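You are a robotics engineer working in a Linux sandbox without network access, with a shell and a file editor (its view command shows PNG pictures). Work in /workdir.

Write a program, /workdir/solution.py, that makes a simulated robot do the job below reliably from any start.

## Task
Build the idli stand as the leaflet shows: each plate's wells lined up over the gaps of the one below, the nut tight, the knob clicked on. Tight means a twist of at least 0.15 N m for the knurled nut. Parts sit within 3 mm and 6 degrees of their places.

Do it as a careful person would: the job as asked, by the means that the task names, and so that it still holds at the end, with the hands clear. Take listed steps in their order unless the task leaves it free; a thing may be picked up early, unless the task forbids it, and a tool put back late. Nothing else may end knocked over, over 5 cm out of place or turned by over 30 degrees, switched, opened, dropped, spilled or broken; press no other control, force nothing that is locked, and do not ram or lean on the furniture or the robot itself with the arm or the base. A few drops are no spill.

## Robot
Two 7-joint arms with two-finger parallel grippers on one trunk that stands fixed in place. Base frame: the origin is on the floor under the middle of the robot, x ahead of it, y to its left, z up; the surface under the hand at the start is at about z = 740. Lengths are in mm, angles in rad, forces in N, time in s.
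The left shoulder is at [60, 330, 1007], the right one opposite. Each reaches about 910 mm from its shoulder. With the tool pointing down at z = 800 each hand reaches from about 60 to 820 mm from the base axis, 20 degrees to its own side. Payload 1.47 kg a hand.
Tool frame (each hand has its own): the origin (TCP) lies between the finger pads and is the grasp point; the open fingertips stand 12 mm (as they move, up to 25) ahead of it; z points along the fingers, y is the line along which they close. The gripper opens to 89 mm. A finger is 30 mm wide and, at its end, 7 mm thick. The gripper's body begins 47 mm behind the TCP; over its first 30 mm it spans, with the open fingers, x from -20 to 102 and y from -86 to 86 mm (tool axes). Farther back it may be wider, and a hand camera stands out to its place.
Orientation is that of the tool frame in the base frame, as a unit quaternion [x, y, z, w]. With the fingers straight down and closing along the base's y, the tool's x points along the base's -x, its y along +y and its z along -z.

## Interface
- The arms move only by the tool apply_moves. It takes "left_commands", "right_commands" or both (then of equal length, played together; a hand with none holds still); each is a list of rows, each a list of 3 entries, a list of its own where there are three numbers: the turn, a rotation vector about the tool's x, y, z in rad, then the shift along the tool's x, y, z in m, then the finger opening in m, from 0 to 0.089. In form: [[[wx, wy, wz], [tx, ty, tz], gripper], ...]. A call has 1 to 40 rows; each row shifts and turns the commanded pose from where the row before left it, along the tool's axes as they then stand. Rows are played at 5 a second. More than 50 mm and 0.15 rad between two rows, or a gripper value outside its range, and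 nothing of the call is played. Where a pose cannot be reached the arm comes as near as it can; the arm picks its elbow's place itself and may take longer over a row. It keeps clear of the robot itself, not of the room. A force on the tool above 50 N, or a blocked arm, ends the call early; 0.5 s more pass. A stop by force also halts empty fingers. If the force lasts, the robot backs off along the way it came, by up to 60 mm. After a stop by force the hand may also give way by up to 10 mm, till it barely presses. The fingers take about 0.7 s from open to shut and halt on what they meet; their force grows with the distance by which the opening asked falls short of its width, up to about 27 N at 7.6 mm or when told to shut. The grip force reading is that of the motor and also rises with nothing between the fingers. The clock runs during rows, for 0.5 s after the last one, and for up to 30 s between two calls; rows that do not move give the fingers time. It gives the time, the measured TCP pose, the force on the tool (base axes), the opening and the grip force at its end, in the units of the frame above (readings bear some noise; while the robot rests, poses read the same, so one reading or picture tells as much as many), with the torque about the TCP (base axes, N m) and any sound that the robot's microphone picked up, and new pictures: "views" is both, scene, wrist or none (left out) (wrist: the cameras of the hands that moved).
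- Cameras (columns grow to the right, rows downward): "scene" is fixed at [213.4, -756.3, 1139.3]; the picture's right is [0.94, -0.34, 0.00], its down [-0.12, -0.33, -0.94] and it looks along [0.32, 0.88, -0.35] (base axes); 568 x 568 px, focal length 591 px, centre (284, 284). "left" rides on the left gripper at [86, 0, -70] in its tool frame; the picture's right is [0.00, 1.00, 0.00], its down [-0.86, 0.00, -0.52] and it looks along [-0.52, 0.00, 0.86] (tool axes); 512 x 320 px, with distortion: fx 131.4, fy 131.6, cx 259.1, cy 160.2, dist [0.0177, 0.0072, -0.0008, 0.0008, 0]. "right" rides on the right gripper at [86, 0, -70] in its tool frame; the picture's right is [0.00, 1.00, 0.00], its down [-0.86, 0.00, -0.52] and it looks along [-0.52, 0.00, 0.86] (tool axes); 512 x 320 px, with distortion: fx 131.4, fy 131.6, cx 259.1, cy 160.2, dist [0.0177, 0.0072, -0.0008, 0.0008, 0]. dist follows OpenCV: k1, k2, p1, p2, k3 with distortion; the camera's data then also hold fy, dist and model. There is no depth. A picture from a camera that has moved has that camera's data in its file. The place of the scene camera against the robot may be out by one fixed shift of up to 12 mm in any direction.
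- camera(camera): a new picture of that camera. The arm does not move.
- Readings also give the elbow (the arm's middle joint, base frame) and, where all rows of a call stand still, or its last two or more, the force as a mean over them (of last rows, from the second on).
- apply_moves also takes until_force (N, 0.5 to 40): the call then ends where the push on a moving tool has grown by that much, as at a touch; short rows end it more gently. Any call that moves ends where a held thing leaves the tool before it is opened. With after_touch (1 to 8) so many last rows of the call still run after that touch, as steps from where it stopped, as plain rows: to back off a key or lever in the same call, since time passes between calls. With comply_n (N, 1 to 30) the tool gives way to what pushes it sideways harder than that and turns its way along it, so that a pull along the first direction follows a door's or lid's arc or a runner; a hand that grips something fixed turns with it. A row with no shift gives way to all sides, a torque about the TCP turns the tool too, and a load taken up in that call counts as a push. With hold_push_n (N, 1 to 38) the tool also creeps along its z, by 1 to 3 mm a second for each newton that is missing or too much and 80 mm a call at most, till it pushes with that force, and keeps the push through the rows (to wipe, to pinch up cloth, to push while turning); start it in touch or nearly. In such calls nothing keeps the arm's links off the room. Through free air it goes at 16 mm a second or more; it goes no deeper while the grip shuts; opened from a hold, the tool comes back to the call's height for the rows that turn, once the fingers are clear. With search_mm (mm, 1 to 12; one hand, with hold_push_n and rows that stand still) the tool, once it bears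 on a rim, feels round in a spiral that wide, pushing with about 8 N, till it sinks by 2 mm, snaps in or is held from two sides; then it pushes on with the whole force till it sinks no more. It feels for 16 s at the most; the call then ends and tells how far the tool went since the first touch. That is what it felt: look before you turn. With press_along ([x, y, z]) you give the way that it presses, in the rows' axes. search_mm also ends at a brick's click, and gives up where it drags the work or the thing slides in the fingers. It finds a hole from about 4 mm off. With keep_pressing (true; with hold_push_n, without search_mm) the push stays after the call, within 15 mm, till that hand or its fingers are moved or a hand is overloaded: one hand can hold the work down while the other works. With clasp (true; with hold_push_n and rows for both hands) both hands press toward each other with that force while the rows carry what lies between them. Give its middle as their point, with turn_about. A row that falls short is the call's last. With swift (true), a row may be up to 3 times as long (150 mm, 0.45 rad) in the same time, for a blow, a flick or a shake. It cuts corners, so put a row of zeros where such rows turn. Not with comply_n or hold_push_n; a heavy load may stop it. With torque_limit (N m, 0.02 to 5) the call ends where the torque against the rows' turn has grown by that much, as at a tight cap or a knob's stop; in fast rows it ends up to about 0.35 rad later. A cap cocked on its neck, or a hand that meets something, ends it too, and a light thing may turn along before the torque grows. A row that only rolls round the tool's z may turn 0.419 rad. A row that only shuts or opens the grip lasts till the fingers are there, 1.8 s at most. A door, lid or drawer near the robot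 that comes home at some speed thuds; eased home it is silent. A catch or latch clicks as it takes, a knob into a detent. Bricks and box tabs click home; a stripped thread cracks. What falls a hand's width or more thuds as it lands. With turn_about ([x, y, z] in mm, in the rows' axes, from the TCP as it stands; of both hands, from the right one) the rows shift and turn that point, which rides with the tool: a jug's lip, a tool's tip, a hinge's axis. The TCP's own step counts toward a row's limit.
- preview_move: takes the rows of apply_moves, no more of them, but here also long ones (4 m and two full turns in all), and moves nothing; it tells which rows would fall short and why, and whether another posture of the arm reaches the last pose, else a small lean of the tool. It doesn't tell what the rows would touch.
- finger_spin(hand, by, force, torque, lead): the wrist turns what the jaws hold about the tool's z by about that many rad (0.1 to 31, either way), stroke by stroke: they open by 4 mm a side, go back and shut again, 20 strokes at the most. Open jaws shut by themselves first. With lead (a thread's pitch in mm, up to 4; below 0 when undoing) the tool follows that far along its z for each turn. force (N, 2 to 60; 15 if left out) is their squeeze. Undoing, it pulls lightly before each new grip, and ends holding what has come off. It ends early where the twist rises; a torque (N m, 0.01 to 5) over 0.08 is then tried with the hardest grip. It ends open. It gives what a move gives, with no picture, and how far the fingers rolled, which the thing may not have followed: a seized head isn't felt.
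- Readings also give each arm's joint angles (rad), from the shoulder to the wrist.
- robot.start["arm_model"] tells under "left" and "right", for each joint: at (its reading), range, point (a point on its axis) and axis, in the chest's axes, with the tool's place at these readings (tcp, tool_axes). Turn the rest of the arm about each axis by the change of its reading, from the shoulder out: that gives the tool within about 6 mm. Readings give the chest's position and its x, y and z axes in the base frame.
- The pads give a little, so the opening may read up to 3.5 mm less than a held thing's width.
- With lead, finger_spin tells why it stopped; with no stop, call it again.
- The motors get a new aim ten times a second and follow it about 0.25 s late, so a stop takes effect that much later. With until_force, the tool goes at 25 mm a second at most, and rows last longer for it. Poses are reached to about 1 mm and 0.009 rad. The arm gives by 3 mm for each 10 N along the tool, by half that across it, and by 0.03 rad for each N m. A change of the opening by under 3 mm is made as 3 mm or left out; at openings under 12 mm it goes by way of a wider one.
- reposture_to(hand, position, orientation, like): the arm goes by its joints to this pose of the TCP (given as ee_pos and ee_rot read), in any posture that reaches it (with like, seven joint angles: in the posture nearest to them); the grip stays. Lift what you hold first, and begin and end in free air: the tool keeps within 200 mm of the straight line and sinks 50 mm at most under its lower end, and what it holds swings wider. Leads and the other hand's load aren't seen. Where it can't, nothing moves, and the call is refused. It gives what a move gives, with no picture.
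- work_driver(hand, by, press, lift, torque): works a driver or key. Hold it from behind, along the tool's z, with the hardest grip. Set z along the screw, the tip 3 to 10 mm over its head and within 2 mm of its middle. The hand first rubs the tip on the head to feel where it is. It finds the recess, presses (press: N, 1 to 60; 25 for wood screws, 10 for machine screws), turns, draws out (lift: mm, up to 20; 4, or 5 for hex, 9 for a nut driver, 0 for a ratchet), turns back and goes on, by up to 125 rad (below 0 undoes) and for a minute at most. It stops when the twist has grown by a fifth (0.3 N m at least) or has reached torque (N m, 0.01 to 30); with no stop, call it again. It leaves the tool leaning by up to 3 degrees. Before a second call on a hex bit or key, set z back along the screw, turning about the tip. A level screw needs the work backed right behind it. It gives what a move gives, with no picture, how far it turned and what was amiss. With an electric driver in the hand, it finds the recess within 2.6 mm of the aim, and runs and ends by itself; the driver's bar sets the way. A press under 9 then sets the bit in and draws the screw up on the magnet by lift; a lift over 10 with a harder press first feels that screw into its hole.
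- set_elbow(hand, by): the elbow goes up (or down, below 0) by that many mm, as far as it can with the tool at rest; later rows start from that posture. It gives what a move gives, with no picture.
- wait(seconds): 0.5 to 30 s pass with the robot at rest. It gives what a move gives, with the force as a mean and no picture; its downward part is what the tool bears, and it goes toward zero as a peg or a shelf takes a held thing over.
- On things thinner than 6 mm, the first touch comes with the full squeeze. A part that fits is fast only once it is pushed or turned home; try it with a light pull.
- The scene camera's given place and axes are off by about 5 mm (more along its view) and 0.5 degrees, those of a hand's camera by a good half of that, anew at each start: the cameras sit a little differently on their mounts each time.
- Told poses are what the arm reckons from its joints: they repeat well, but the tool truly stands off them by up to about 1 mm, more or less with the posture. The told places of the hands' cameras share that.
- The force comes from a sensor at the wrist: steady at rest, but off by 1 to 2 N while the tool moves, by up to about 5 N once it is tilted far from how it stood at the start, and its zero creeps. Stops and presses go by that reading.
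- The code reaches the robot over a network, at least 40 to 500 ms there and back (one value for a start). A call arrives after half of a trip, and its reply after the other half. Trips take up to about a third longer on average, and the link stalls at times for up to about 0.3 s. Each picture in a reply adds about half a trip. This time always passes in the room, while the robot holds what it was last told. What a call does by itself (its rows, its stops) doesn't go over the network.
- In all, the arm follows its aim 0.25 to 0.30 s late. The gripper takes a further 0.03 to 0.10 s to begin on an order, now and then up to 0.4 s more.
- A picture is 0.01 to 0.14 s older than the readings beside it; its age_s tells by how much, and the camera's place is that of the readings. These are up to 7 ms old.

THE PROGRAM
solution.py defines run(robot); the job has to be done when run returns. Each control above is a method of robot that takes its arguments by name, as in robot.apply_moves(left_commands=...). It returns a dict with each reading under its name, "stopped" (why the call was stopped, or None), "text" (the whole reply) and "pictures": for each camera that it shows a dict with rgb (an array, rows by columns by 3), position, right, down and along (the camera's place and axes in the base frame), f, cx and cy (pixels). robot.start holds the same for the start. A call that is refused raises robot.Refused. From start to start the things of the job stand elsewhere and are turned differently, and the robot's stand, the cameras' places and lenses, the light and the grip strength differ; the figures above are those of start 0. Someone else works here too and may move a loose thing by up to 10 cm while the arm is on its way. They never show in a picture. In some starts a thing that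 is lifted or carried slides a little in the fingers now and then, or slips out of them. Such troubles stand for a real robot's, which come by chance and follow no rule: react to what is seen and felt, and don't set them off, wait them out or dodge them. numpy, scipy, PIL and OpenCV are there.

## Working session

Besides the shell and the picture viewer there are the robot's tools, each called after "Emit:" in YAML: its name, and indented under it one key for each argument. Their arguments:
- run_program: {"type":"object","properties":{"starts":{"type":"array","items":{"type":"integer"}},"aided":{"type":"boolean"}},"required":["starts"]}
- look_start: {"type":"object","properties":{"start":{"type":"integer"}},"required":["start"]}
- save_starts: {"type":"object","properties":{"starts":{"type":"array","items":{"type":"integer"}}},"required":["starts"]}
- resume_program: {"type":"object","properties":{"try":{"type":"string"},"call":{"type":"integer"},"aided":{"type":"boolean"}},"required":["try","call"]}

Start 0 reads:
clock: 0.0
left_ee_pos: [415.2, 204.0, 1031.7]
left_ee_rot: [-0.001, 1.0, 0.0, 0.0]
left_wrist_force: [0.0, 0.0, 0.0]
left_moment: [0.0, 0.0, 0.0]
left_opening: 88.8
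left_gripper_force: 0.1
left_joint angles: [1.461, -0.609, -0.876, 2.176, -0.463, 1.405, -2.375]
left_elbow: [85.0, 474.1, 1267.1]
right_ee_pos: [456.0, -78.3, 1026.0]
right_ee_rot: [-0.001, 1.0, 0.0, 0.0]
right_wrist_force: [0.0, 0.0, 0.0]
right_moment: [0.0, 0.0, 0.0]
right_opening: 88.8
right_gripper_force: 0.1
right_joint angles: [0.471, -0.031, 0.093, 1.908, 0.003, 1.265, -2.58]
right_elbow: [95.9, -306.0, 1302.0]
chest position: [-0.0, 0.1, 1006.9]
chest axes: [[1.0, 0.0004, 0.0], [-0.0004, 1.0, 0.0], [0.0, 0.0, 1.0]]
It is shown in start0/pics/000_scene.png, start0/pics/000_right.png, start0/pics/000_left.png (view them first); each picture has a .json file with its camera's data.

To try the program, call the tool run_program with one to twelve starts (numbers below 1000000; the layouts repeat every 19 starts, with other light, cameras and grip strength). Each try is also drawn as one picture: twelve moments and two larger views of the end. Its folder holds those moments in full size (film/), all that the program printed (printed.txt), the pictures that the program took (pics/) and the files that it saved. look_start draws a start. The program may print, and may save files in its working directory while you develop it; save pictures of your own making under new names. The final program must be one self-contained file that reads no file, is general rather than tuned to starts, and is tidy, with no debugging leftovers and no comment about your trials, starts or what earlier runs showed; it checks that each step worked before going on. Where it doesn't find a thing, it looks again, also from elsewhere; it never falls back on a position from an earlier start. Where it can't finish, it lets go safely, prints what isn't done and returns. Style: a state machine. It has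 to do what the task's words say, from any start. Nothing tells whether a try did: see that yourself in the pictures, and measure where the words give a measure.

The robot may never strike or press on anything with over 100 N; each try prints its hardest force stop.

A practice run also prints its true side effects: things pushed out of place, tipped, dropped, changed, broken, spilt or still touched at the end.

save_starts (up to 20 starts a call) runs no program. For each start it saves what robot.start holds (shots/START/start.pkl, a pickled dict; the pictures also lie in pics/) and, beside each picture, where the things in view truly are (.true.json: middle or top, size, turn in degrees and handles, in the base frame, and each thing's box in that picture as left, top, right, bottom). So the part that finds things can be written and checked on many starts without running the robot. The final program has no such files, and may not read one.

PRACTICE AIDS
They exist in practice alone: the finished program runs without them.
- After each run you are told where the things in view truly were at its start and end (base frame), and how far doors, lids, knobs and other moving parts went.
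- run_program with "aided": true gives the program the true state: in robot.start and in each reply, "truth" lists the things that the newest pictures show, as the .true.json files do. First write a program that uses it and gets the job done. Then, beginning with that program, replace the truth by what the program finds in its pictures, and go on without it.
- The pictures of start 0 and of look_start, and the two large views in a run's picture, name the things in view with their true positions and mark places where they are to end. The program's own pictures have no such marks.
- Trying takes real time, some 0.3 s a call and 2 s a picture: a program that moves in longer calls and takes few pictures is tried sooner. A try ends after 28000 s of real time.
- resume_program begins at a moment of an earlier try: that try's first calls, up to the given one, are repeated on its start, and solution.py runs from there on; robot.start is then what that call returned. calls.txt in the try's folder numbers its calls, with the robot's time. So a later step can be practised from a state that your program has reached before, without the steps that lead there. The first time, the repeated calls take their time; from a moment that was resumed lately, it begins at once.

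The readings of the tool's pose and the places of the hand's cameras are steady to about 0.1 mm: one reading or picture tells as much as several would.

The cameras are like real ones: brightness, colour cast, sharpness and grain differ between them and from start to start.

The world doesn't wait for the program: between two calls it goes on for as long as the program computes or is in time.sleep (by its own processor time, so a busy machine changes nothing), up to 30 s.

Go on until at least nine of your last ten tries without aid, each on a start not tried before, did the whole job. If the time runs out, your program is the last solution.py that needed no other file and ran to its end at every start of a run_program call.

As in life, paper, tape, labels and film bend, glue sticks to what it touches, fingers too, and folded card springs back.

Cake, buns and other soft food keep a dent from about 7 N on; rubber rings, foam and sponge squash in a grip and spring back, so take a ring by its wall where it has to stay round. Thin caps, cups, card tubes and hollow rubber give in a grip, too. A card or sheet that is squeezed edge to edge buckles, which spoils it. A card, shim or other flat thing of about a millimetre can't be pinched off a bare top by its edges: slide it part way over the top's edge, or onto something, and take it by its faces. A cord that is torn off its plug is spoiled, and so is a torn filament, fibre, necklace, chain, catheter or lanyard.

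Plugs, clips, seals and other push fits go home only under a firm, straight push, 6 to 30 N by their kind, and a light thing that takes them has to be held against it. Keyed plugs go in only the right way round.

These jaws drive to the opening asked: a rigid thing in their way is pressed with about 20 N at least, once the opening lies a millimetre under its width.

```bash
cd /workdir; ls -laR . | head -50; for f in start0/pics/*.json; do echo $f; cat $f; echo; done; nproc; free -g; python3 -c "import cv2, numpy, scipy; print(cv2.__version__, numpy.__version__, scipy.__version__)"
```

```text
.:
total 16
drwxr-xr-x  4 agent agent 4096 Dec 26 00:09 .
drwxr-xr-x 22 root  root  4096 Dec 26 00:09 ..
drwxr-xr-x  2 agent agent 4096 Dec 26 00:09 pics
drwxr-xr-x  3 agent agent 4096 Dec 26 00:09 start0

./pics:
total 8
drwxr-xr-x 2 agent agent 4096 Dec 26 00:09 .
drwxr-xr-x 4 agent agent 4096 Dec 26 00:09 ..

./start0:
total 12
drwxr-xr-x 3 agent agent 4096 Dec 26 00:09 .
drwxr-xr-x 4 agent agent 4096 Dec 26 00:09 ..
drwxr-xr-x 2 agent agent 4096 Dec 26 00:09 pics

./start0/pics:
total 1032
drwxr-xr-x 2 agent agent   4096 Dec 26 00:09 .
drwxr-xr-x 3 agent agent   4096 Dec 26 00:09 ..
-rw-r--r-- 1 agent agent    272 Jan  1  1970 000_left.json
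-rw-r--r-- 1 agent agent 245436 Jan  1  1970 000_left.png
-rw-r--r-- 1 agent agent    270 Jan  1  1970 000_right.json
-rw-r--r-- 1 agent agent 280067 Jan  1  1970 000_right.png
-rw-r--r-- 1 agent agent    197 Jan  1  1970 000_scene.json
-rw-r--r-- 1 agent agent 505288 Jan  1  1970 000_scene.png
start0/pics/000_left.json
{"position": [329.4, 203.5, 1100.8], "right": [-0.0008, 1.0, -0.0003], "down": [0.8555, 0.0008, 0.5178], "along": [0.5178, 0.0001, -0.8555], "f": 131.4, "cx": 259.1, "cy": 160.2, "fy": 131.6, "dist": [0.0177, 0.0072, -0.0008, 0.0008, 0], "model": "radial", "age_s": 0.045}
start0/pics/000_right.json
{"position": [370.1, -77.9, 1095.8], "right": [-0.0018, 1.0, -0.0005], "down": [0.856, 0.0018, 0.5171], "along": [0.5171, 0.0006, -0.856], "f": 131.4, "cx": 259.1, "cy": 160.2, "fy": 131.6, "dist": [0.0177, 0.0072, -0.0008, 0.0008, 0], "model": "radial", "age_s": 0.035}
start0/pics/000_scene.json
{"position": [213.4, -756.3, 1139.3], "right": [0.9395, -0.3427, 0.0], "down": [-0.1207, -0.3308, -0.9359], "along": [0.3207, 0.8793, -0.3522], "f": 590.7, "cx": 284.0, "cy": 284.0, "age_s": 0.034}
2
               total        used        free      shared  buff/cache   available
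Mem:               3           0           3           0           0           3
Swap:              0           0           0
4.12.0 2.3.5 1.16.1
```

View /workdir/start0/pics/000_scene.png

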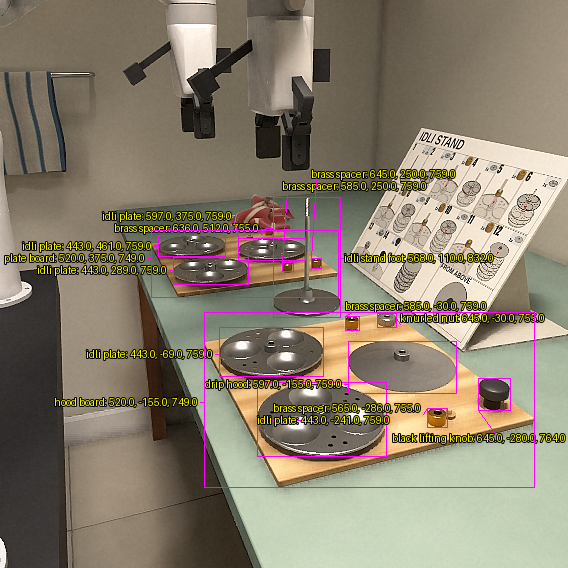

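View /workdir/start0/pics/000_right.png

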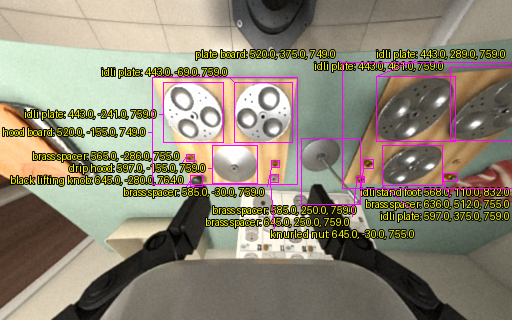

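View /workdir/start0/pics/000_left.png

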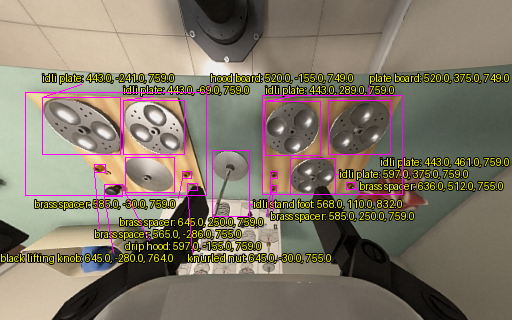

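Emit:
save_starts:
  starts: [0,1,2,3,4,5,6,7,8,9,10,11,12,13,14,15,16,17,18]

```text
shots/0: start.pkl, pics/000_scene.true.json, pics/000_right.true.json, pics/000_left.true.json
shots/1: start.pkl, pics/000_scene.true.json, pics/000_right.true.json, pics/000_left.true.json
shots/2: start.pkl, pics/000_scene.true.json, pics/000_right.true.json, pics/000_left.true.json
shots/3: start.pkl, pics/000_scene.true.json, pics/000_right.true.json, pics/000_left.true.json
shots/4: start.pkl, pics/000_scene.true.json, pics/000_right.true.json, pics/000_left.true.json
shots/5: start.pkl, pics/000_scene.true.json, pics/000_right.true.json, pics/000_left.true.json
shots/6: start.pkl, pics/000_scene.true.json, pics/000_right.true.json, pics/000_left.true.json
shots/7: start.pkl, pics/000_scene.true.json, pics/000_right.true.json, pics/000_left.true.json
shots/8: start.pkl, pics/000_scene.true.json, pics/000_right.true.json, pics/000_left.true.json
shots/9: start.pkl, pics/000_scene.true.json, pics/000_right.true.json, pics/000_left.true.json
shots/10: start.pkl, pics/000_scene.true.json, pics/000_right.true.json, pics/000_left.true.json
shots/11: start.pkl, pics/000_scene.true.json, pics/000_right.true.json, pics/000_left.true.json
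shots/12: start.pkl, pics/000_scene.true.json, pics/000_right.true.json, pics/000_left.true.json
shots/13: start.pkl, pics/000_scene.true.json, pics/000_right.true.json, pics/000_left.true.json
shots/14: start.pkl, pics/000_scene.true.json, pics/000_right.true.json, pics/000_left.true.json
shots/15: start.pkl, pics/000_scene.true.json, pics/000_right.true.json, pics/000_left.true.json
shots/16: start.pkl, pics/000_scene.true.json, pics/000_right.true.json, pics/000_left.true.json
shots/17: start.pkl, pics/000_scene.true.json, pics/000_right.true.json, pics/000_left.true.json
shots/18: start.pkl, pics/000_scene.true.json, pics/000_right.true.json, pics/000_left.true.json
```

```bash
cd /workdir; ls shots/0 shots/0/pics; cat shots/0/pics/000_scene.true.json; echo; python3 -c "
import pickle
s=pickle.load(open('shots/0/start.pkl','rb'))
for k,v in s.items():
    if k=='pictures':
        for c,p in v.items():
            print(c,{a:(b if a!='rgb' else b.shape) for a,b in p.items()})
    else: print(k,':',v)
"
```

```text
shots/0:
pics
start.pkl

shots/0/pics:
000_left.json
000_left.png
000_left.true.json
000_right.json
000_right.png
000_right.true.json
000_scene.json
000_scene.png
000_scene.true.json
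{"time_s": 0.0, "things": [{"name": "idli stand foot", "centre": [568.0, 110.0, 832.0], "size": [116.0, 116.0, 184.0], "yaw": -73.0, "tilt": 0, "foot_top_z": [740.0, 924.0], "box": [273, 197, 340, 317]}, {"name": "idli plate", "centre": [443.0, 461.0, 759.0], "size": [142.0, 142.0, 20.0], "yaw": 100.0, "tilt": 0, "foot_top_z": [749.0, 769.0], "box": [158, 235, 225, 256]}, {"name": "brass spacer", "centre": [636.0, 512.0, 755.0], "size": [20.0, 20.0, 13.0], "yaw": 145.0, "tilt": 0, "foot_top_z": [749.0, 762.0], "box": [265, 228, 273, 235]}, {"name": "idli plate", "centre": [443.0, 289.0, 759.0], "size": [142.0, 142.0, 20.0], "yaw": 165.0, "tilt": 0, "foot_top_z": [749.0, 769.0], "box": [173, 257, 248, 284]}, {"name": "brass spacer", "centre": [585.0, 250.0, 759.0], "size": [20.0, 20.0, 13.0], "yaw": 90.0, "tilt": 0, "foot_top_z": [753.0, 766.0], "box": [282, 262, 293, 271]}, {"name": "idli plate", "centre": [597.0, 375.0, 759.0], "size": [142.0, 142.0, 20.0], "yaw": 130.0, "tilt": 0, "foot_top_z": [749.0, 769.0], "box": [238, 238, 305, 260]}, {"name": "brass spacer", "centre": [645.0, 250.0, 759.0], "size": [20.0, 20.0, 13.0], "yaw": 90.0, "tilt": 0, "foot_top_z": [753.0, 766.0], "box": [311, 258, 321, 268]}, {"name": "idli plate", "centre": [443.0, -69.0, 759.0], "size": [142.0, 142.0, 20.0], "yaw": -170.0, "tilt": 0, "foot_top_z": [749.0, 769.0], "box": [219, 327, 323, 376]}, {"name": "brass spacer", "centre": [585.0, -30.0, 759.0], "size": [20.0, 20.0, 13.0], "yaw": 90.0, "tilt": 0, "foot_top_z": [753.0, 766.0], "box": [345, 316, 359, 330]}, {"name": "idli plate", "centre": [443.0, -241.0, 759.0], "size": [142.0, 142.0, 20.0], "yaw": 115.0, "tilt": 0, "foot_top_z": [749.0, 769.0], "box": [257, 382, 386, 456]}, {"name": "brass spacer", "centre": [565.0, -286.0, 755.0],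 "size": [20.0, 20.0, 13.0], "yaw": -50.0, "tilt": 0, "foot_top_z": [749.0, 762.0], "box": [427, 408, 447, 427]}, {"name": "drip hood", "centre": [597.0, -155.0, 759.0], "size": [142.0, 142.0, 20.0], "yaw": 90.0, "tilt": 0, "foot_top_z": [749.0, 769.0], "box": [348, 341, 456, 393]}, {"name": "knurled nut", "centre": [645.0, -30.0, 755.0], "size": [28.0, 28.0, 12.0], "yaw": 90.0, "tilt": 0, "foot_top_z": [749.0, 761.0], "box": [377, 313, 396, 327]}, {"name": "black lifting knob", "centre": [645.0, -280.0, 764.0], "size": [34.0, 34.0, 31.0], "yaw": 90.0, "tilt": 0, "foot_top_z": [749.0, 780.0], "box": [478, 378, 510, 410]}, {"name": "hood board", "centre": [520.0, -155.0, 749.0], "size": [325.0, 310.0, 18.0], "yaw": -90.0, "tilt": 0, "foot_top_z": [740.0, 758.0], "box": [204, 312, 534, 487]}, {"name": "plate board", "centre": [520.0, 375.0, 749.0], "size": [325.0, 310.0, 18.0], "yaw": -90.0, "tilt": 0, "foot_top_z": [740.0, 758.0], "box": [151, 230, 338, 297]}]}
stopped : None
text : clock: 0.0
left_ee_pos: [415.2, 204.0, 1031.7]
left_ee_rot: [-0.001, 1.0, 0.0, 0.0]
left_wrist_force: [0.0, 0.0, 0.0]
left_moment: [0.0, 0.0, 0.0]
left_opening: 88.8
left_gripper_force: 0.1
left_joint angles: [1.461, -0.609, -0.876, 2.176, -0.463, 1.405, -2.375]
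left_elbow: [85.0, 474.1, 1267.1]
right_ee_pos: [456.0, -78.3, 1026.0]
right_ee_rot: [-0.001, 1.0, 0.0, 0.0]
right_wrist_force: [0.0, 0.0, 0.0]
right_moment: [0.0, 0.0, 0.0]
right_opening: 88.8
right_gripper_force: 0.1
right_joint angles: [0.471, -0.031, 0.093, 1.908, 0.003, 1.265, -2.58]
right_elbow: [95.9, -306.0, 1302.0]
chest position: [-0.0, 0.1, 1006.9]
chest axes: [[1.0, 0.0004, 0.0], [-0.0004, 1.0, 0.0], [0.0, 0.0, 1.0]]
clock : 0.0
left_ee_pos : [415.2, 204.0, 1031.7]
left_ee_rot : [-0.001, 1.0, 0.0, 0.0]
left_wrist_force : [0.0, 0.0, 0.0]
left_moment : [0.0, 0.0, 0.0]
left_opening : 88.8
left_gripper_force : 0.1
left_joint angles : [1.461, -0.609, -0.876, 2.176, -0.463, 1.405, -2.375]
left_elbow : [85.0, 474.1, 1267.1]
right_ee_pos : [456.0, -78.3, 1026.0]
right_ee_rot : [-0.001, 1.0, 0.0, 0.0]
right_wrist_force : [0.0, 0.0, 0.0]
right_moment : [0.0, 0.0, 0.0]
right_opening : 88.8
right_gripper_force : 0.1
right_joint angles : [0.471, -0.031, 0.093, 1.908, 0.003, 1.265, -2.58]
right_elbow : [95.9, -306.0, 1302.0]
chest position : [-0.0, 0.1, 1006.9]
chest axes : [[1.0, 0.0004, 0.0], [-0.0004, 1.0, 0.0], [0.0, 0.0, 1.0]]
scene {'position': array([ 213.4, -756.3, 1139.3]), 'right': array([ 0.9395, -0.3427,  0.    ]), 'down': array([-0.1207, -0.3308, -0.9359]), 'along': array([ 0.3207,  0.8793, -0.3522]), 'f': 590.7, 'cx': 284.0, 'cy': 284.0, 'age_s': 0.034, 'rgb': (568, 568, 3)}
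right {'position': array([ 370.1,  -77.9, 1095.8]), 'right': array([-1.8e-03,  1.0e+00, -5.0e-04]), 'down': array([0.856 , 0.0018, 0.5171]), 'along': array([ 5.171e-01,  6.000e-04, -8.560e-01]), 'f': 131.4, 'cx': 259.1, 'cy': 160.2, 'fy': 131.6, 'dist': array([ 0.0177,  0.0072, -0.0008,  0.0008,  0.    ]), 'model': 'radial', 'age_s': 0.035, 'rgb': (320, 512, 3)}
left {'position': array([ 329.4,  203.5, 1100.8]), 'right': array([-8.e-04,  1.e+00, -3.e-04]), 'down': array([8.555e-01, 8.000e-04, 5.178e-01]), 'along': array([ 5.178e-01,  1.000e-04, -8.555e-01]), 'f': 131.4, 'cx': 259.1, 'cy': 160.2, 'fy': 131.6, 'dist': array([ 0.0177,  0.0072, -0.0008,  0.0008,  0.    ]), 'model': 'radial', 'age_s': 0.045, 'rgb': (320, 512, 3)}
arm_model : {'left': {'at': [1.46102, -0.60929, -0.87581, 2.1759, -0.46269, 1.40447, -2.37504], 'range': [[-3.05433, 3.05433], [-2.02458, 2.05949], [-3.05433, 3.05433], [-0.05236, 3.15905], [-3.05433, 3.05433], [-1.65806, 3.10669], [-3.05433, 3.05433]], 'point': [[60.0, 330.0, 0.0], [60.0, 330.0, 0.0], [41.6, 496.7, 240.3], [84.7, 473.7, 259.5], [360.4, 256.5, 271.4], [360.4, 256.5, 271.4], [415.3, 203.9, 174.4]], 'axis': [[0.0, 0.0, -1.0], [0.994, 0.1096, 0.0], [0.0627, -0.5689, -0.82], [0.5674, 0.6963, -0.4396], [-0.7109, 0.6836, 0.1651], [0.6932, 0.7207, 0.0008], [-0.0008, -0.0003, 1.0]], 'slides': [False, False, False, False, False, False, False], 'tcp': [415.4, 203.9, 24.6], 'tool_axes': [[-1.0, -0.0006, -0.0008], [-0.0006, 1.0, 0.0003], [0.0008, 0.0003, -1.0]]}, 'right': {'at': [0.47194, -0.03211, 0.09285, 1.90747, 0.00314, 1.26606, -2.5789], 'range': [[-3.05433, 3.05433], [-2.02458, 2.05949], [-3.05433, 3.05433], [-0.05236, 3.15905], [-3.05433, 3.05433], [-1.65806, 3.10669], [-3.05433, 3.05433]], 'point': [[60.0, -330.0, 0.0], [60.0, -330.0, 0.0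], [51.6, -334.3, 292.8], [95.9, -306.2, 294.5], [391.6, -119.0, 265.7], [391.6, -119.0, 265.7], [455.9, -78.4, 168.8]], 'axis': [[0.0, 0.0, 1.0], [-0.4546, 0.8907, 0.0], [-0.0287, -0.0146, 0.9995], [-0.5352, 0.8448, -0.003], [0.8063, 0.5098, -0.2999], [-0.5343, 0.8453, 0.0001], [0.0, 0.0001, -1.0]], 'slides': [False, False, False, False, False, False, False], 'tcp': [455.9, -78.3, 19.0], 'tool_axes': [[-1.0, -0.0011, 0.0], [-0.0011, 1.0, 0.0001], [0.0, 0.0001, -1.0]]}}
```

```bash
cd /workdir; python3 -c "
from PIL import Image
im=Image.open('shots/0/pics/000_scene.png')
im.crop((340,110,568,360)).resize((228*5,250*5),Image.LANCZOS).save('/tmp/a.png')
im.crop((140,180,560,500)).resize((420*3,320*3),Image.LANCZOS).save('/tmp/b.png')
"
```

```text
(no output)
```

View /tmp/a.png

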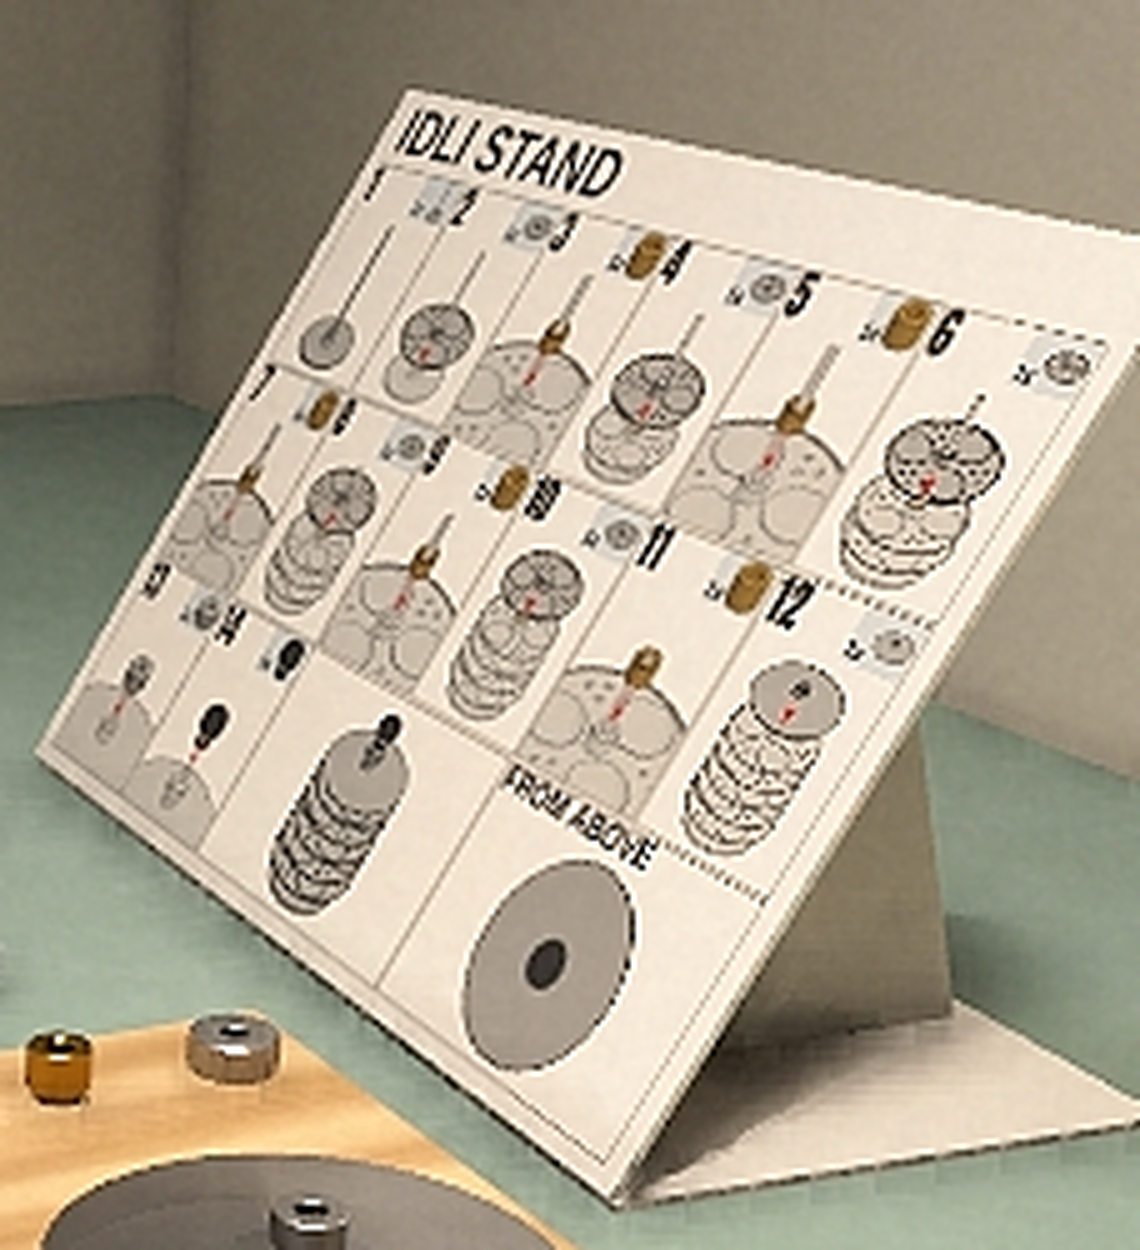

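View /tmp/b.png

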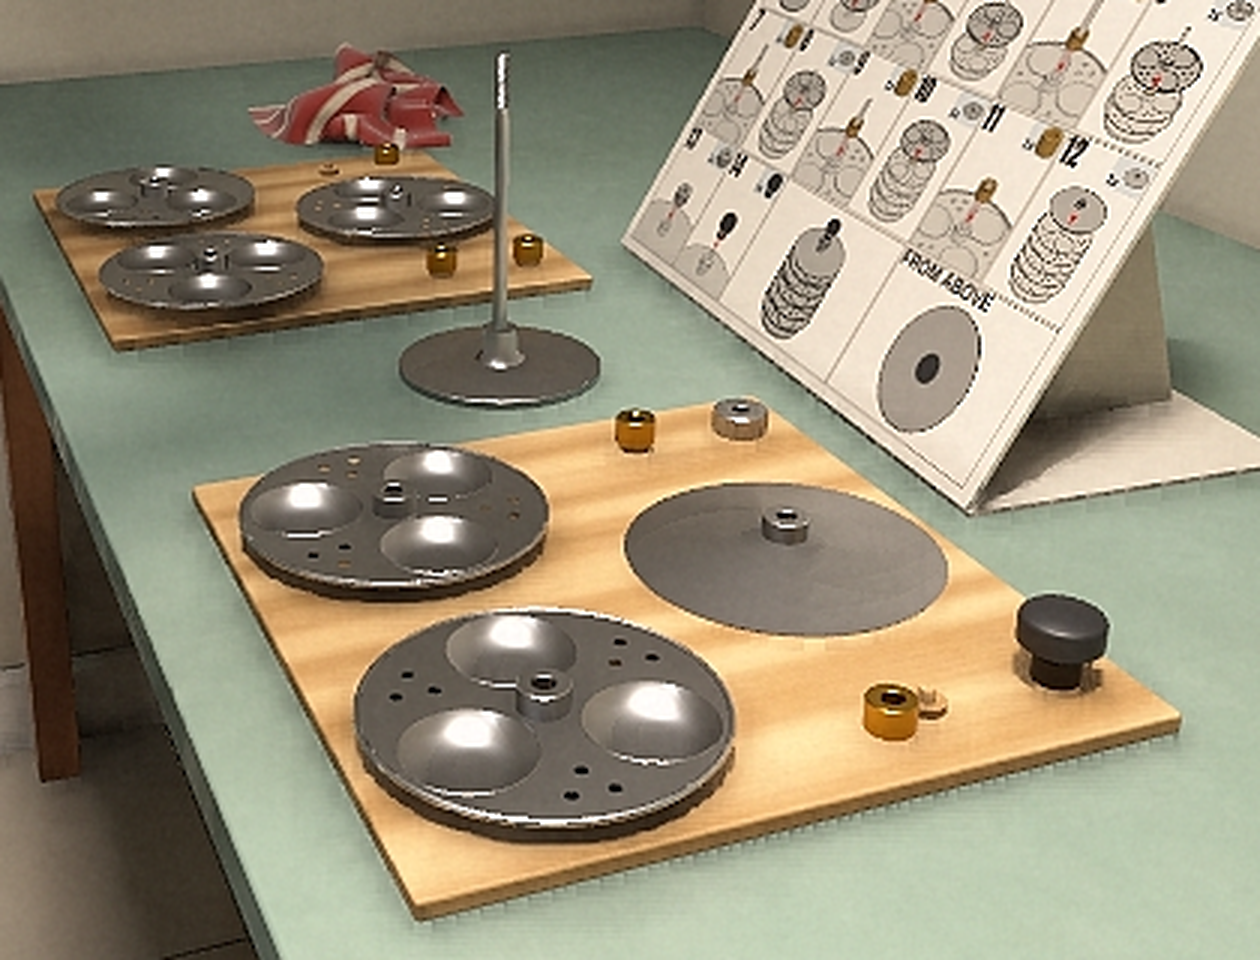

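```bash
cd /workdir; python3 -c "
import json,pickle
for i in range(19):
    d={}
    print('== start',i)
    s=pickle.load(open(f'shots/{i}/start.pkl','rb'))
    print('  L',s['left_ee_pos'],'R',s['right_ee_pos'],'cam',s['pictures']['scene']['position'], s['pictures']['scene']['f'], s['pictures']['left']['f'], s['chest position'])
    for c in ['scene','left','right']:
        for t in json.load(open(f'shots/{i}/pics/000_{c}.true.json'))['things']:
            d[(t['name'],tuple(t['centre']))]=t
    by={}
    for k,t in d.items(): by.setdefault(t['name'],[]).append(t)
    for n,ts in by.items():
        print('  ',n,ts[0]['size'],[(tuple(int(v) for v in t['centre']),int(t['yaw'])) for t in ts])
"
python3 -c "
from PIL import Image
W=Image.new('RGB',(568*3,568*2))
for k in range(3):
  W=Image.new('RGB',(568*3,568*2))
  for i in range(6):
    W.paste(Image.open(f'/workdir/shots/{1+k*6+i}/pics/000_scene.png'),((i%3)*568,(i//3)*568))
  W.save(f'/tmp/m{k}.png')
"
```

```text
== start 0
  L [415.2, 204.0, 1031.7] R [456.0, -78.3, 1026.0] cam [ 213.4 -756.3 1139.3] 590.7 131.4 [-0.0, 0.1, 1006.9]
   idli stand foot [116.0, 116.0, 184.0] [((568, 110, 832), -73)]
   idli plate [142.0, 142.0, 20.0] [((443, 461, 759), 100), ((443, 289, 759), 165), ((597, 375, 759), 130), ((443, -69, 759), -170), ((443, -241, 759), 115)]
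   brass spacer [20.0, 20.0, 13.0] [((636, 512, 755), 145), ((585, 250, 759), 90), ((645, 250, 759), 90), ((585, -30, 759), 90), ((565, -286, 755), -50)]
   drip hood [142.0, 142.0, 20.0] [((597, -155, 759), 90)]
   knurled nut [28.0, 28.0, 12.0] [((645, -30, 755), 90)]
   black lifting knob [34.0, 34.0, 31.0] [((645, -280, 764), 90)]
   hood board [325.0, 310.0, 18.0] [((520, -155, 749), -90)]
   plate board [325.0, 310.0, 18.0] [((520, 375, 749), -90)]
== start 1
  L [432.3, 164.3, 1026.4] R [600.3, -276.3, 991.1] cam [ 114.2  719.6 1485.3] 708.3 131.4 [-0.0, -0.0, 1007.1]
   idli stand foot [116.0, 116.0, 184.0] [((482, 54, 832), -116)]
   idli plate [142.0, 142.0, 20.0] [((393, 411, 759), 100), ((393, 239, 759), 165), ((547, 325, 759), 130), ((376, -124, 759), -170), ((377, -296, 759), 115)]
   brass spacer [20.0, 20.0, 13.0] [((500, 459, 755), 169), ((535, 200, 759), 90), ((595, 200, 759), 90), ((517, -84, 759), 90), ((519, -334, 759), 90)]
   drip hood [142.0, 142.0, 20.0] [((530, -209, 759), 90)]
   knurled nut [28.0, 28.0, 12.0] [((577, -83, 755), 90)]
   black lifting knob [34.0, 34.0, 31.0] [((579, -333, 764), 90)]
   hood board [325.0, 310.0, 18.0] [((453, -209, 749), -90)]
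   plate board [325.0, 310.0, 18.0] [((470, 325, 749), -90)]
== start 2
  L [483.8, 363.7, 1053.2] R [526.9, -85.9, 1022.8] cam [  46.8 -568.1 1142.1] 637.6 131.4 [-0.0, -0.1, 1007.1]
   idli stand foot [116.0, 116.0, 184.0] [((589, 219, 832), -81)]
   idli plate [142.0, 142.0, 20.0] [((493, 561, 759), 100), ((493, 389, 759), 165), ((647, 475, 759), 130), ((493, 31, 759), -170), ((493, -141, 759), 115)]
   brass spacer [20.0, 20.0, 13.0] [((714, 605, 755), -167), ((658, 346, 755), 154), ((695, 350, 759), 90), ((635, 70, 759), 90), ((660, -163, 755), 66)]
   drip hood [142.0, 142.0, 20.0] [((647, -55, 759), 90)]
   knurled nut [28.0, 28.0, 12.0] [((695, 70, 755), 90)]
   black lifting knob [34.0, 34.0, 31.0] [((718, -178, 764), -13)]
   hood board [325.0, 310.0, 18.0] [((570, -55, 749), -90)]
   plate board [325.0, 310.0, 18.0] [((570, 475, 749), -90)]
== start 3
  L [462.8, 227.1, 1010.5] R [416.7, -201.2, 1038.5] cam [ 355.7 -129.4 1799. ] 561.3 131.4 [0.1, 0.2, 1007.1]
   idli stand foot [116.0, 116.0, 184.0] [((633, 64, 832), 90)]
   idli plate [142.0, 142.0, 20.0] [((543, 411, 759), 100), ((543, 239, 759), 165), ((697, 325, 759), 130), ((542, -124, 759), -170), ((543, -296, 759), 115)]
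   brass spacer [20.0, 20.0, 13.0] [((714, 465, 755), -105), ((690, 184, 757), 35), ((745, 200, 759), 90), ((881, -223, 746), -89), ((683, -317, 755), -149)]
   drip hood [142.0, 142.0, 20.0] [((697, -210, 759), 90)]
   knurled nut [28.0, 28.0, 12.0] [((744, -85, 755), 90)]
   black lifting knob [34.0, 34.0, 31.0] [((745, -335, 764), 90)]
   plate board [325.0, 310.0, 18.0] [((620, 325, 749), -90)]
   hood board [325.0, 310.0, 18.0] [((620, -210, 749), -90)]
== start 4
  L [449.4, 277.3, 1007.7] R [428.7, -174.6, 1077.7] cam [  21.8  667.3 1951.7] 700.4 131.4 [-0.1, -0.0, 1006.9]
   idli stand foot [116.0, 116.0, 184.0] [((571, 112, 832), -103)]
   idli plate [142.0, 142.0, 20.0] [((493, 461, 759), 100), ((493, 289, 759), 165), ((647, 375, 759), 130), ((486, -71, 759), -171), ((482, -243, 759), 114)]
   brass spacer [20.0, 20.0, 13.0] [((672, 535, 755), 15), ((635, 250, 759), 90), ((695, 250, 759), 90), ((628, -34, 759), 89), ((748, -197, 746), 180)]
   drip hood [142.0, 142.0, 20.0] [((638, -160, 759), 89)]
   knurled nut [28.0, 28.0, 12.0] [((805, -170, 746), -10)]
   black lifting knob [34.0, 34.0, 31.0] [((675, -267, 764), 43)]
   plate board [325.0, 310.0, 18.0] [((570, 375, 749), -90)]
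   hood board [325.0, 310.0, 18.0] [((561, -158, 749), -91)]
== start 5
  L [427.8, 272.8, 1044.6] R [376.9, -106.0, 1086.9] cam [ 122.9 -625.8 1425.3] 677.6 131.4 [-0.1, -0.1, 1007.0]
   idli stand foot [116.0, 116.0, 184.0] [((433, 101, 832), -86)]
   idli plate [142.0, 142.0, 20.0] [((355, 547, 756), 40), ((343, 289, 759), 165), ((604, 441, 756), -88), ((343, -69, 759), -170), ((343, -241, 759), 115)]
   brass spacer [20.0, 20.0, 13.0] [((501, 537, 755), 1), ((492, 334, 755), 105), ((477, 237, 758), 111), ((485, -30, 759), 90), ((596, -218, 746), 75)]
   drip hood [142.0, 142.0, 20.0] [((497, -155, 759), 90)]
   knurled nut [28.0, 28.0, 12.0] [((560, -27, 755), -143)]
   black lifting knob [34.0, 34.0, 31.0] [((545, -280, 764), 90)]
   plate board [325.0, 310.0, 18.0] [((420, 375, 749), -90)]
   hood board [325.0, 310.0, 18.0] [((420, -155, 749), -90)]
== start 6
  L [364.3, 284.5, 1095.7] R [440.5, -141.4, 1002.0] cam [ 233.2  700.5 1708.9] 573.4 131.4 [0.1, 0.0, 1007.1]
   idli stand foot [116.0, 116.0, 184.0] [((542, 146, 832), 87)]
   idli plate [142.0, 142.0, 20.0] [((404, 566, 758), 9), ((443, 339, 759), 165), ((597, 425, 759), 130), ((437, -17, 759), -171), ((434, -189, 759), 114)]
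   brass spacer [20.0, 20.0, 13.0] [((573, 585, 755), 9), ((608, 293, 755), -41), ((645, 300, 759), 90), ((638, 32, 755), 44), ((575, -230, 759), 89)]
   drip hood [142.0, 142.0, 20.0] [((589, -106, 759), 89)]
   knurled nut [28.0, 28.0, 12.0] [((705, -140, 746), -15)]
   black lifting knob [34.0, 34.0, 31.0] [((685, -236, 755), 102)]
   hood board [325.0, 310.0, 18.0] [((512, -104, 749), -91)]
   plate board [325.0, 310.0, 18.0] [((520, 425, 749), -90)]
== start 7
  L [394.6, 243.0, 1055.8] R [454.5, -85.9, 1038.6] cam [ 254.3  824.4 1550.1] 633.5 131.4 [0.1, 0.1, 1007.0]
   idli stand foot [116.0, 116.0, 184.0] [((524, 162, 832), -92)]
   idli plate [142.0, 142.0, 20.0] [((443, 511, 759), 100), ((443, 339, 759), 165), ((597, 425, 759), 130), ((443, -19, 759), -170), ((443, -191, 759), 115)]
   brass spacer [20.0, 20.0, 13.0] [((633, 577, 755), -11), ((585, 300, 759), 90), ((645, 300, 759), 90), ((585, 20, 759), 90), ((585, -230, 759), 90)]
   drip hood [142.0, 142.0, 20.0] [((597, -105, 759), 90)]
   knurled nut [28.0, 28.0, 12.0] [((645, 20, 755), 90)]
   black lifting knob [34.0, 34.0, 31.0] [((692, -218, 755), 122)]
   hood board [325.0, 310.0, 18.0] [((520, -105, 749), -90)]
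   plate board [325.0, 310.0, 18.0] [((520, 425, 749), -90)]
== start 8
  L [447.8, 289.9, 1043.4] R [373.5, -116.4, 1093.9] cam [  215.9 -1002.6  1548.5] 772.6 131.4 [0.1, -0.2, 1007.2]
   idli stand foot [116.0, 116.0, 184.0] [((599, 114, 832), -94)]
   idli plate [142.0, 142.0, 20.0] [((446, 481, 759), -104), ((493, 289, 759), 165), ((647, 375, 759), 130), ((493, -69, 759), -170), ((493, -241, 759), 115)]
   brass spacer [20.0, 20.0, 13.0] [((667, 537, 755), -131), ((635, 250, 759), 90), ((695, 250, 759), 90), ((635, -30, 759), 90), ((651, -278, 758), 36)]
   drip hood [142.0, 142.0, 20.0] [((647, -155, 759), 90)]
   knurled nut [28.0, 28.0, 12.0] [((691, -18, 755), 121)]
   black lifting knob [34.0, 34.0, 31.0] [((803, -283, 755), 176)]
   plate board [325.0, 310.0, 18.0] [((570, 375, 749), -90)]
   hood board [325.0, 310.0, 18.0] [((570, -155, 749), -90)]
== start 9
  L [432.7, 164.1, 1048.7] R [410.6, -213.3, 1092.3] cam [  45.2 -761.1 1087.3] 599.0 131.4 [0.0, -0.1, 1007.1]
   idli stand foot [116.0, 116.0, 184.0] [((440, 66, 832), -9)]
   idli plate [142.0, 142.0, 20.0] [((393, 411, 759), 100), ((393, 239, 759), 165), ((547, 325, 759), 130), ((391, -114, 759), -172), ((386, -286, 759), 113)]
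   brass spacer [20.0, 20.0, 13.0] [((620, 496, 751), -15), ((548, 192, 758), -150), ((595, 200, 759), 90), ((534, -80, 759), 88), ((526, -330, 759), 88)]
   drip hood [142.0, 142.0, 20.0] [((542, -205, 759), 88)]
   knurled nut [28.0, 28.0, 12.0] [((743, -261, 746), -148)]
   black lifting knob [34.0, 34.0, 31.0] [((600, -335, 764), 106)]
   plate board [325.0, 310.0, 18.0] [((470, 325, 749), -90)]
   hood board [325.0, 310.0, 18.0] [((465, -203, 749), -92)]
== start 10
  L [448.4, 113.2, 1043.4] R [531.6, -274.9, 1016.0] cam [ -17.8 -883.  2224. ] 780.3 131.4 [-0.1, -0.1, 1007.0]
   idli stand foot [116.0, 116.0, 184.0] [((661, 5, 832), -10)]
   idli plate [142.0, 142.0, 20.0] [((500, 374, 759), 174), ((543, 189, 759), 165), ((697, 275, 759), 130), ((543, -169, 759), -170), ((543, -341, 759), 115)]
   brass spacer [20.0, 20.0, 13.0] [((627, 408, 755), -118), ((685, 150, 759), 90), ((761, 146, 757), 94), ((685, -130, 759), 90), ((685, -380, 759), 90)]
   drip hood [142.0, 142.0, 20.0] [((697, -255, 759), 90)]
   knurled nut [28.0, 28.0, 12.0] [((849, -344, 746), -110)]
   black lifting knob [34.0, 34.0, 31.0] [((737, -373, 764), 42)]
   hood board [325.0, 310.0, 18.0] [((620, -255, 749), -90)]
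   plate board [325.0, 310.0, 18.0] [((620, 275, 749), -90)]
== start 11
  L [453.0, 213.9, 1068.7] R [478.1, -633.0, 1018.6] cam [ 210.4 -661.5 1696.4] 694.6 131.4 [0.0, 0.1, 1007.2]
   idli stand foot [116.0, 116.0, 184.0] [((615, 106, 832), -99)]
   idli plate [142.0, 142.0, 20.0] [((543, 461, 759), 100), ((543, 289, 759), 165), ((697, 375, 759), 130), ((537, -71, 759), -173), ((528, -243, 759), 112)]
   brass spacer [20.0, 20.0, 13.0] [((730, 509, 755), 94), ((685, 250, 759), 90), ((745, 250, 759), 90), ((882, -191, 746), 142), ((795, -275, 746), 115)]
   drip hood [142.0, 142.0, 20.0] [((687, -165, 759), 87)]
   knurled nut [28.0, 28.0, 12.0] [((741, -43, 755), 87)]
   black lifting knob [34.0, 34.0, 31.0] [((728, -293, 764), 87)]
   folded orange t-shirt [189.0, 229.0, 21.0] [((635, -694, 771), -89)]
   folded white t-shirt [189.0, 229.0, 21.0] [((645, -690, 750), -91)]
== start 12
  L [418.6, 197.1, 1019.4] R [375.6, -109.7, 1080.5] cam [ 324.  -643.4 1478.3] 622.0 131.4 [0.0, -0.0, 1007.2]
   idli stand foot [116.0, 116.0, 184.0] [((515, 114, 832), -75)]
   idli plate [142.0, 142.0, 20.0] [((393, 461, 759), 100), ((346, 203, 756), 100), ((547, 375, 759), 130), ((393, -69, 759), -170), ((393, -241, 759), 115)]
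   brass spacer [20.0, 20.0, 13.0] [((577, 520, 755), 30), ((553, 233, 755), 161), ((595, 250, 759), 90), ((535, -30, 759), 90), ((535, -280, 759), 90)]
   drip hood [142.0, 142.0, 20.0] [((547, -155, 759), 90)]
   knurled nut [28.0, 28.0, 12.0] [((595, -30, 755), 90)]
   black lifting knob [34.0, 34.0, 31.0] [((595, -280, 764), 90)]
   plate board [325.0, 310.0, 18.0] [((470, 375, 749), -90)]
   hood board [325.0, 310.0, 18.0] [((470, -155, 749), -90)]
== start 13
  L [382.1, 260.9, 1095.6] R [446.6, -121.5, 1021.3] cam [ 249.1  774.2 1630.4] 624.0 131.4 [0.0, 0.2, 1007.0]
   idli stand foot [116.0, 116.0, 184.0] [((661, 201, 832), -88)]
   idli plate [142.0, 142.0, 20.0] [((543, 561, 759), 100), ((478, 227, 750), -77), ((697, 475, 759), 130), ((527, 29, 759), -170), ((528, -143, 759), 115)]
   brass spacer [20.0, 20.0, 13.0] [((668, 634, 755), 157), ((688, 332, 755), -84), ((744, 335, 758), 173), ((668, 69, 759), 90), ((652, -184, 755), -10)]
   drip hood [142.0, 142.0, 20.0] [((681, -56, 759), 90)]
   knurled nut [28.0, 28.0, 12.0] [((728, 70, 755), 90)]
   black lifting knob [34.0, 34.0, 31.0] [((789, -165, 755), -84)]
   hood board [325.0, 310.0, 18.0] [((604, -56, 749), -90)]
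== start 14
  L [366.8, 282.1, 1095.6] R [501.8, -79.1, 994.8] cam [ 265.7  834.2 1571.5] 586.0 131.4 [0.0, 0.1, 1006.7]
   idli stand foot [116.0, 116.0, 184.0] [((643, 165, 832), -88)]
   idli plate [142.0, 142.0, 20.0] [((490, 574, 759), -80), ((543, 339, 759), 165), ((697, 425, 759), 130), ((528, -20, 759), -169), ((530, -192, 759), 116)]
   brass spacer [20.0, 20.0, 13.0] [((633, 583, 755), -17), ((687, 282, 755), 118), ((745, 300, 759), 90), ((670, 20, 759), 91), ((672, -230, 759), 91)]
   drip hood [142.0, 142.0, 20.0] [((683, -105, 759), 91)]
   knurled nut [28.0, 28.0, 12.0] [((730, 21, 755), 91)]
   black lifting knob [34.0, 34.0, 31.0] [((798, -215, 755), -180)]
   hood board [325.0, 310.0, 18.0] [((606, -105, 749), -89)]
== start 15
  L [388.9, 363.2, 1074.8] R [462.6, 11.9, 1004.1] cam [ 168.7  918.7 1477.8] 551.3 131.4 [0.1, -0.0, 1007.1]
   idli stand foot [116.0, 116.0, 184.0] [((460, 210, 832), -90)]
   idli plate [142.0, 142.0, 20.0] [((343, 561, 759), 100), ((277, 218, 750), -109), ((497, 475, 759), 130), ((344, 25, 759), -171), ((340, -147, 759), 114)]
   brass spacer [20.0, 20.0, 13.0] [((558, 608, 755), -128), ((464, 333, 755), -32), ((545, 350, 759), 90), ((670, -56, 746), 143), ((481, -189, 759), 89)]
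   drip hood [142.0, 142.0, 20.0] [((496, -65, 759), 89)]
   knurled nut [28.0, 28.0, 12.0] [((547, 59, 755), 89)]
   black lifting knob [34.0, 34.0, 31.0] [((541, -191, 764), 89)]
   hood board [325.0, 310.0, 18.0] [((419, -63, 749), -91)]
   plate board [325.0, 310.0, 18.0] [((420, 475, 749), -90)]
== start 16
  L [390.4, 249.3, 1062.6] R [437.5, -151.2, 1040.4] cam [ 209.9  404.1 1798.8] 560.0 131.4 [0.0, 0.0, 1007.1]
   idli stand foot [116.0, 116.0, 184.0] [((523, 111, 832), -174)]
   idli plate [142.0, 142.0, 20.0] [((385, 427, 759), -25), ((347, 209, 755), -1), ((637, 424, 757), 4), ((393, -69, 759), -170), ((380, -253, 759), 94)]
   brass spacer [20.0, 20.0, 13.0] [((591, 552, 749), 21), ((562, 318, 755), 10), ((517, 295, 755), -122), ((535, -30, 759), 90), ((535, -280, 759), 90)]
   drip hood [142.0, 142.0, 20.0] [((547, -155, 759), 90)]
   knurled nut [28.0, 28.0, 12.0] [((702, -222, 746), -59)]
   black lifting knob [34.0, 34.0, 31.0] [((595, -280, 764), 90)]
   hood board [325.0, 310.0, 18.0] [((470, -155, 749), -90)]
   plate board [325.0, 310.0, 18.0] [((470, 375, 749), -90)]
== start 17
  L [420.6, 192.3, 1013.4] R [368.1, -134.1, 1079.2] cam [ 124.2  810.3 1484.7] 688.0 131.4 [0.0, 0.1, 1006.9]
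   idli stand foot [116.0, 116.0, 184.0] [((433, 112, 832), -10)]
   idli plate [142.0, 142.0, 20.0] [((343, 461, 759), 100), ((313, 289, 759), 0), ((517, 421, 759), 174), ((343, -69, 759), -170), ((343, -241, 759), 115)]
   brass spacer [20.0, 20.0, 13.0] [((548, 556, 749), -168), ((485, 250, 759), 90), ((545, 250, 759), 90), ((485, -30, 759), 90), ((484, -263, 757), 153)]
   drip hood [142.0, 142.0, 20.0] [((497, -155, 759), 90)]
   knurled nut [28.0, 28.0, 12.0] [((717, -166, 746), 91)]
   black lifting knob [34.0, 34.0, 31.0] [((545, -280, 764), 90)]
   plate board [325.0, 310.0, 18.0] [((420, 375, 749), -90)]
   idli stand leaflet [420.0, 193.0, 265.0] [((696, 111, 873), -92)]
== start 18
  L [445.3, 126.2, 1021.1] R [366.2, -138.7, 1093.9] cam [ -92.9  686.8 1395. ] 732.0 131.4 [-0.1, 0.1, 1007.0]
   idli stand foot [116.0, 116.0, 184.0] [((489, 4, 832), 106)]
   idli plate [142.0, 142.0, 20.0] [((341, 424, 757), 89), ((393, 189, 759), 165), ((547, 275, 759), 130), ((393, -169, 759), -170), ((393, -341, 759), 115)]
   brass spacer [20.0, 20.0, 13.0] [((574, 407, 755), 27), ((535, 150, 759), 90), ((577, 148, 755), -137), ((535, -130, 759), 90), ((549, -369, 755), 92)]
   drip hood [142.0, 142.0, 20.0] [((547, -255, 759), 90)]
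   knurled nut [28.0, 28.0, 12.0] [((595, -130, 755), 90)]
   black lifting knob [34.0, 34.0, 31.0] [((595, -380, 764), 90)]
   plate board [325.0, 310.0, 18.0] [((470, 275, 749), -90)]
   idli stand leaflet [420.0, 193.0, 265.0] [((751, 12, 873), -92)]
```

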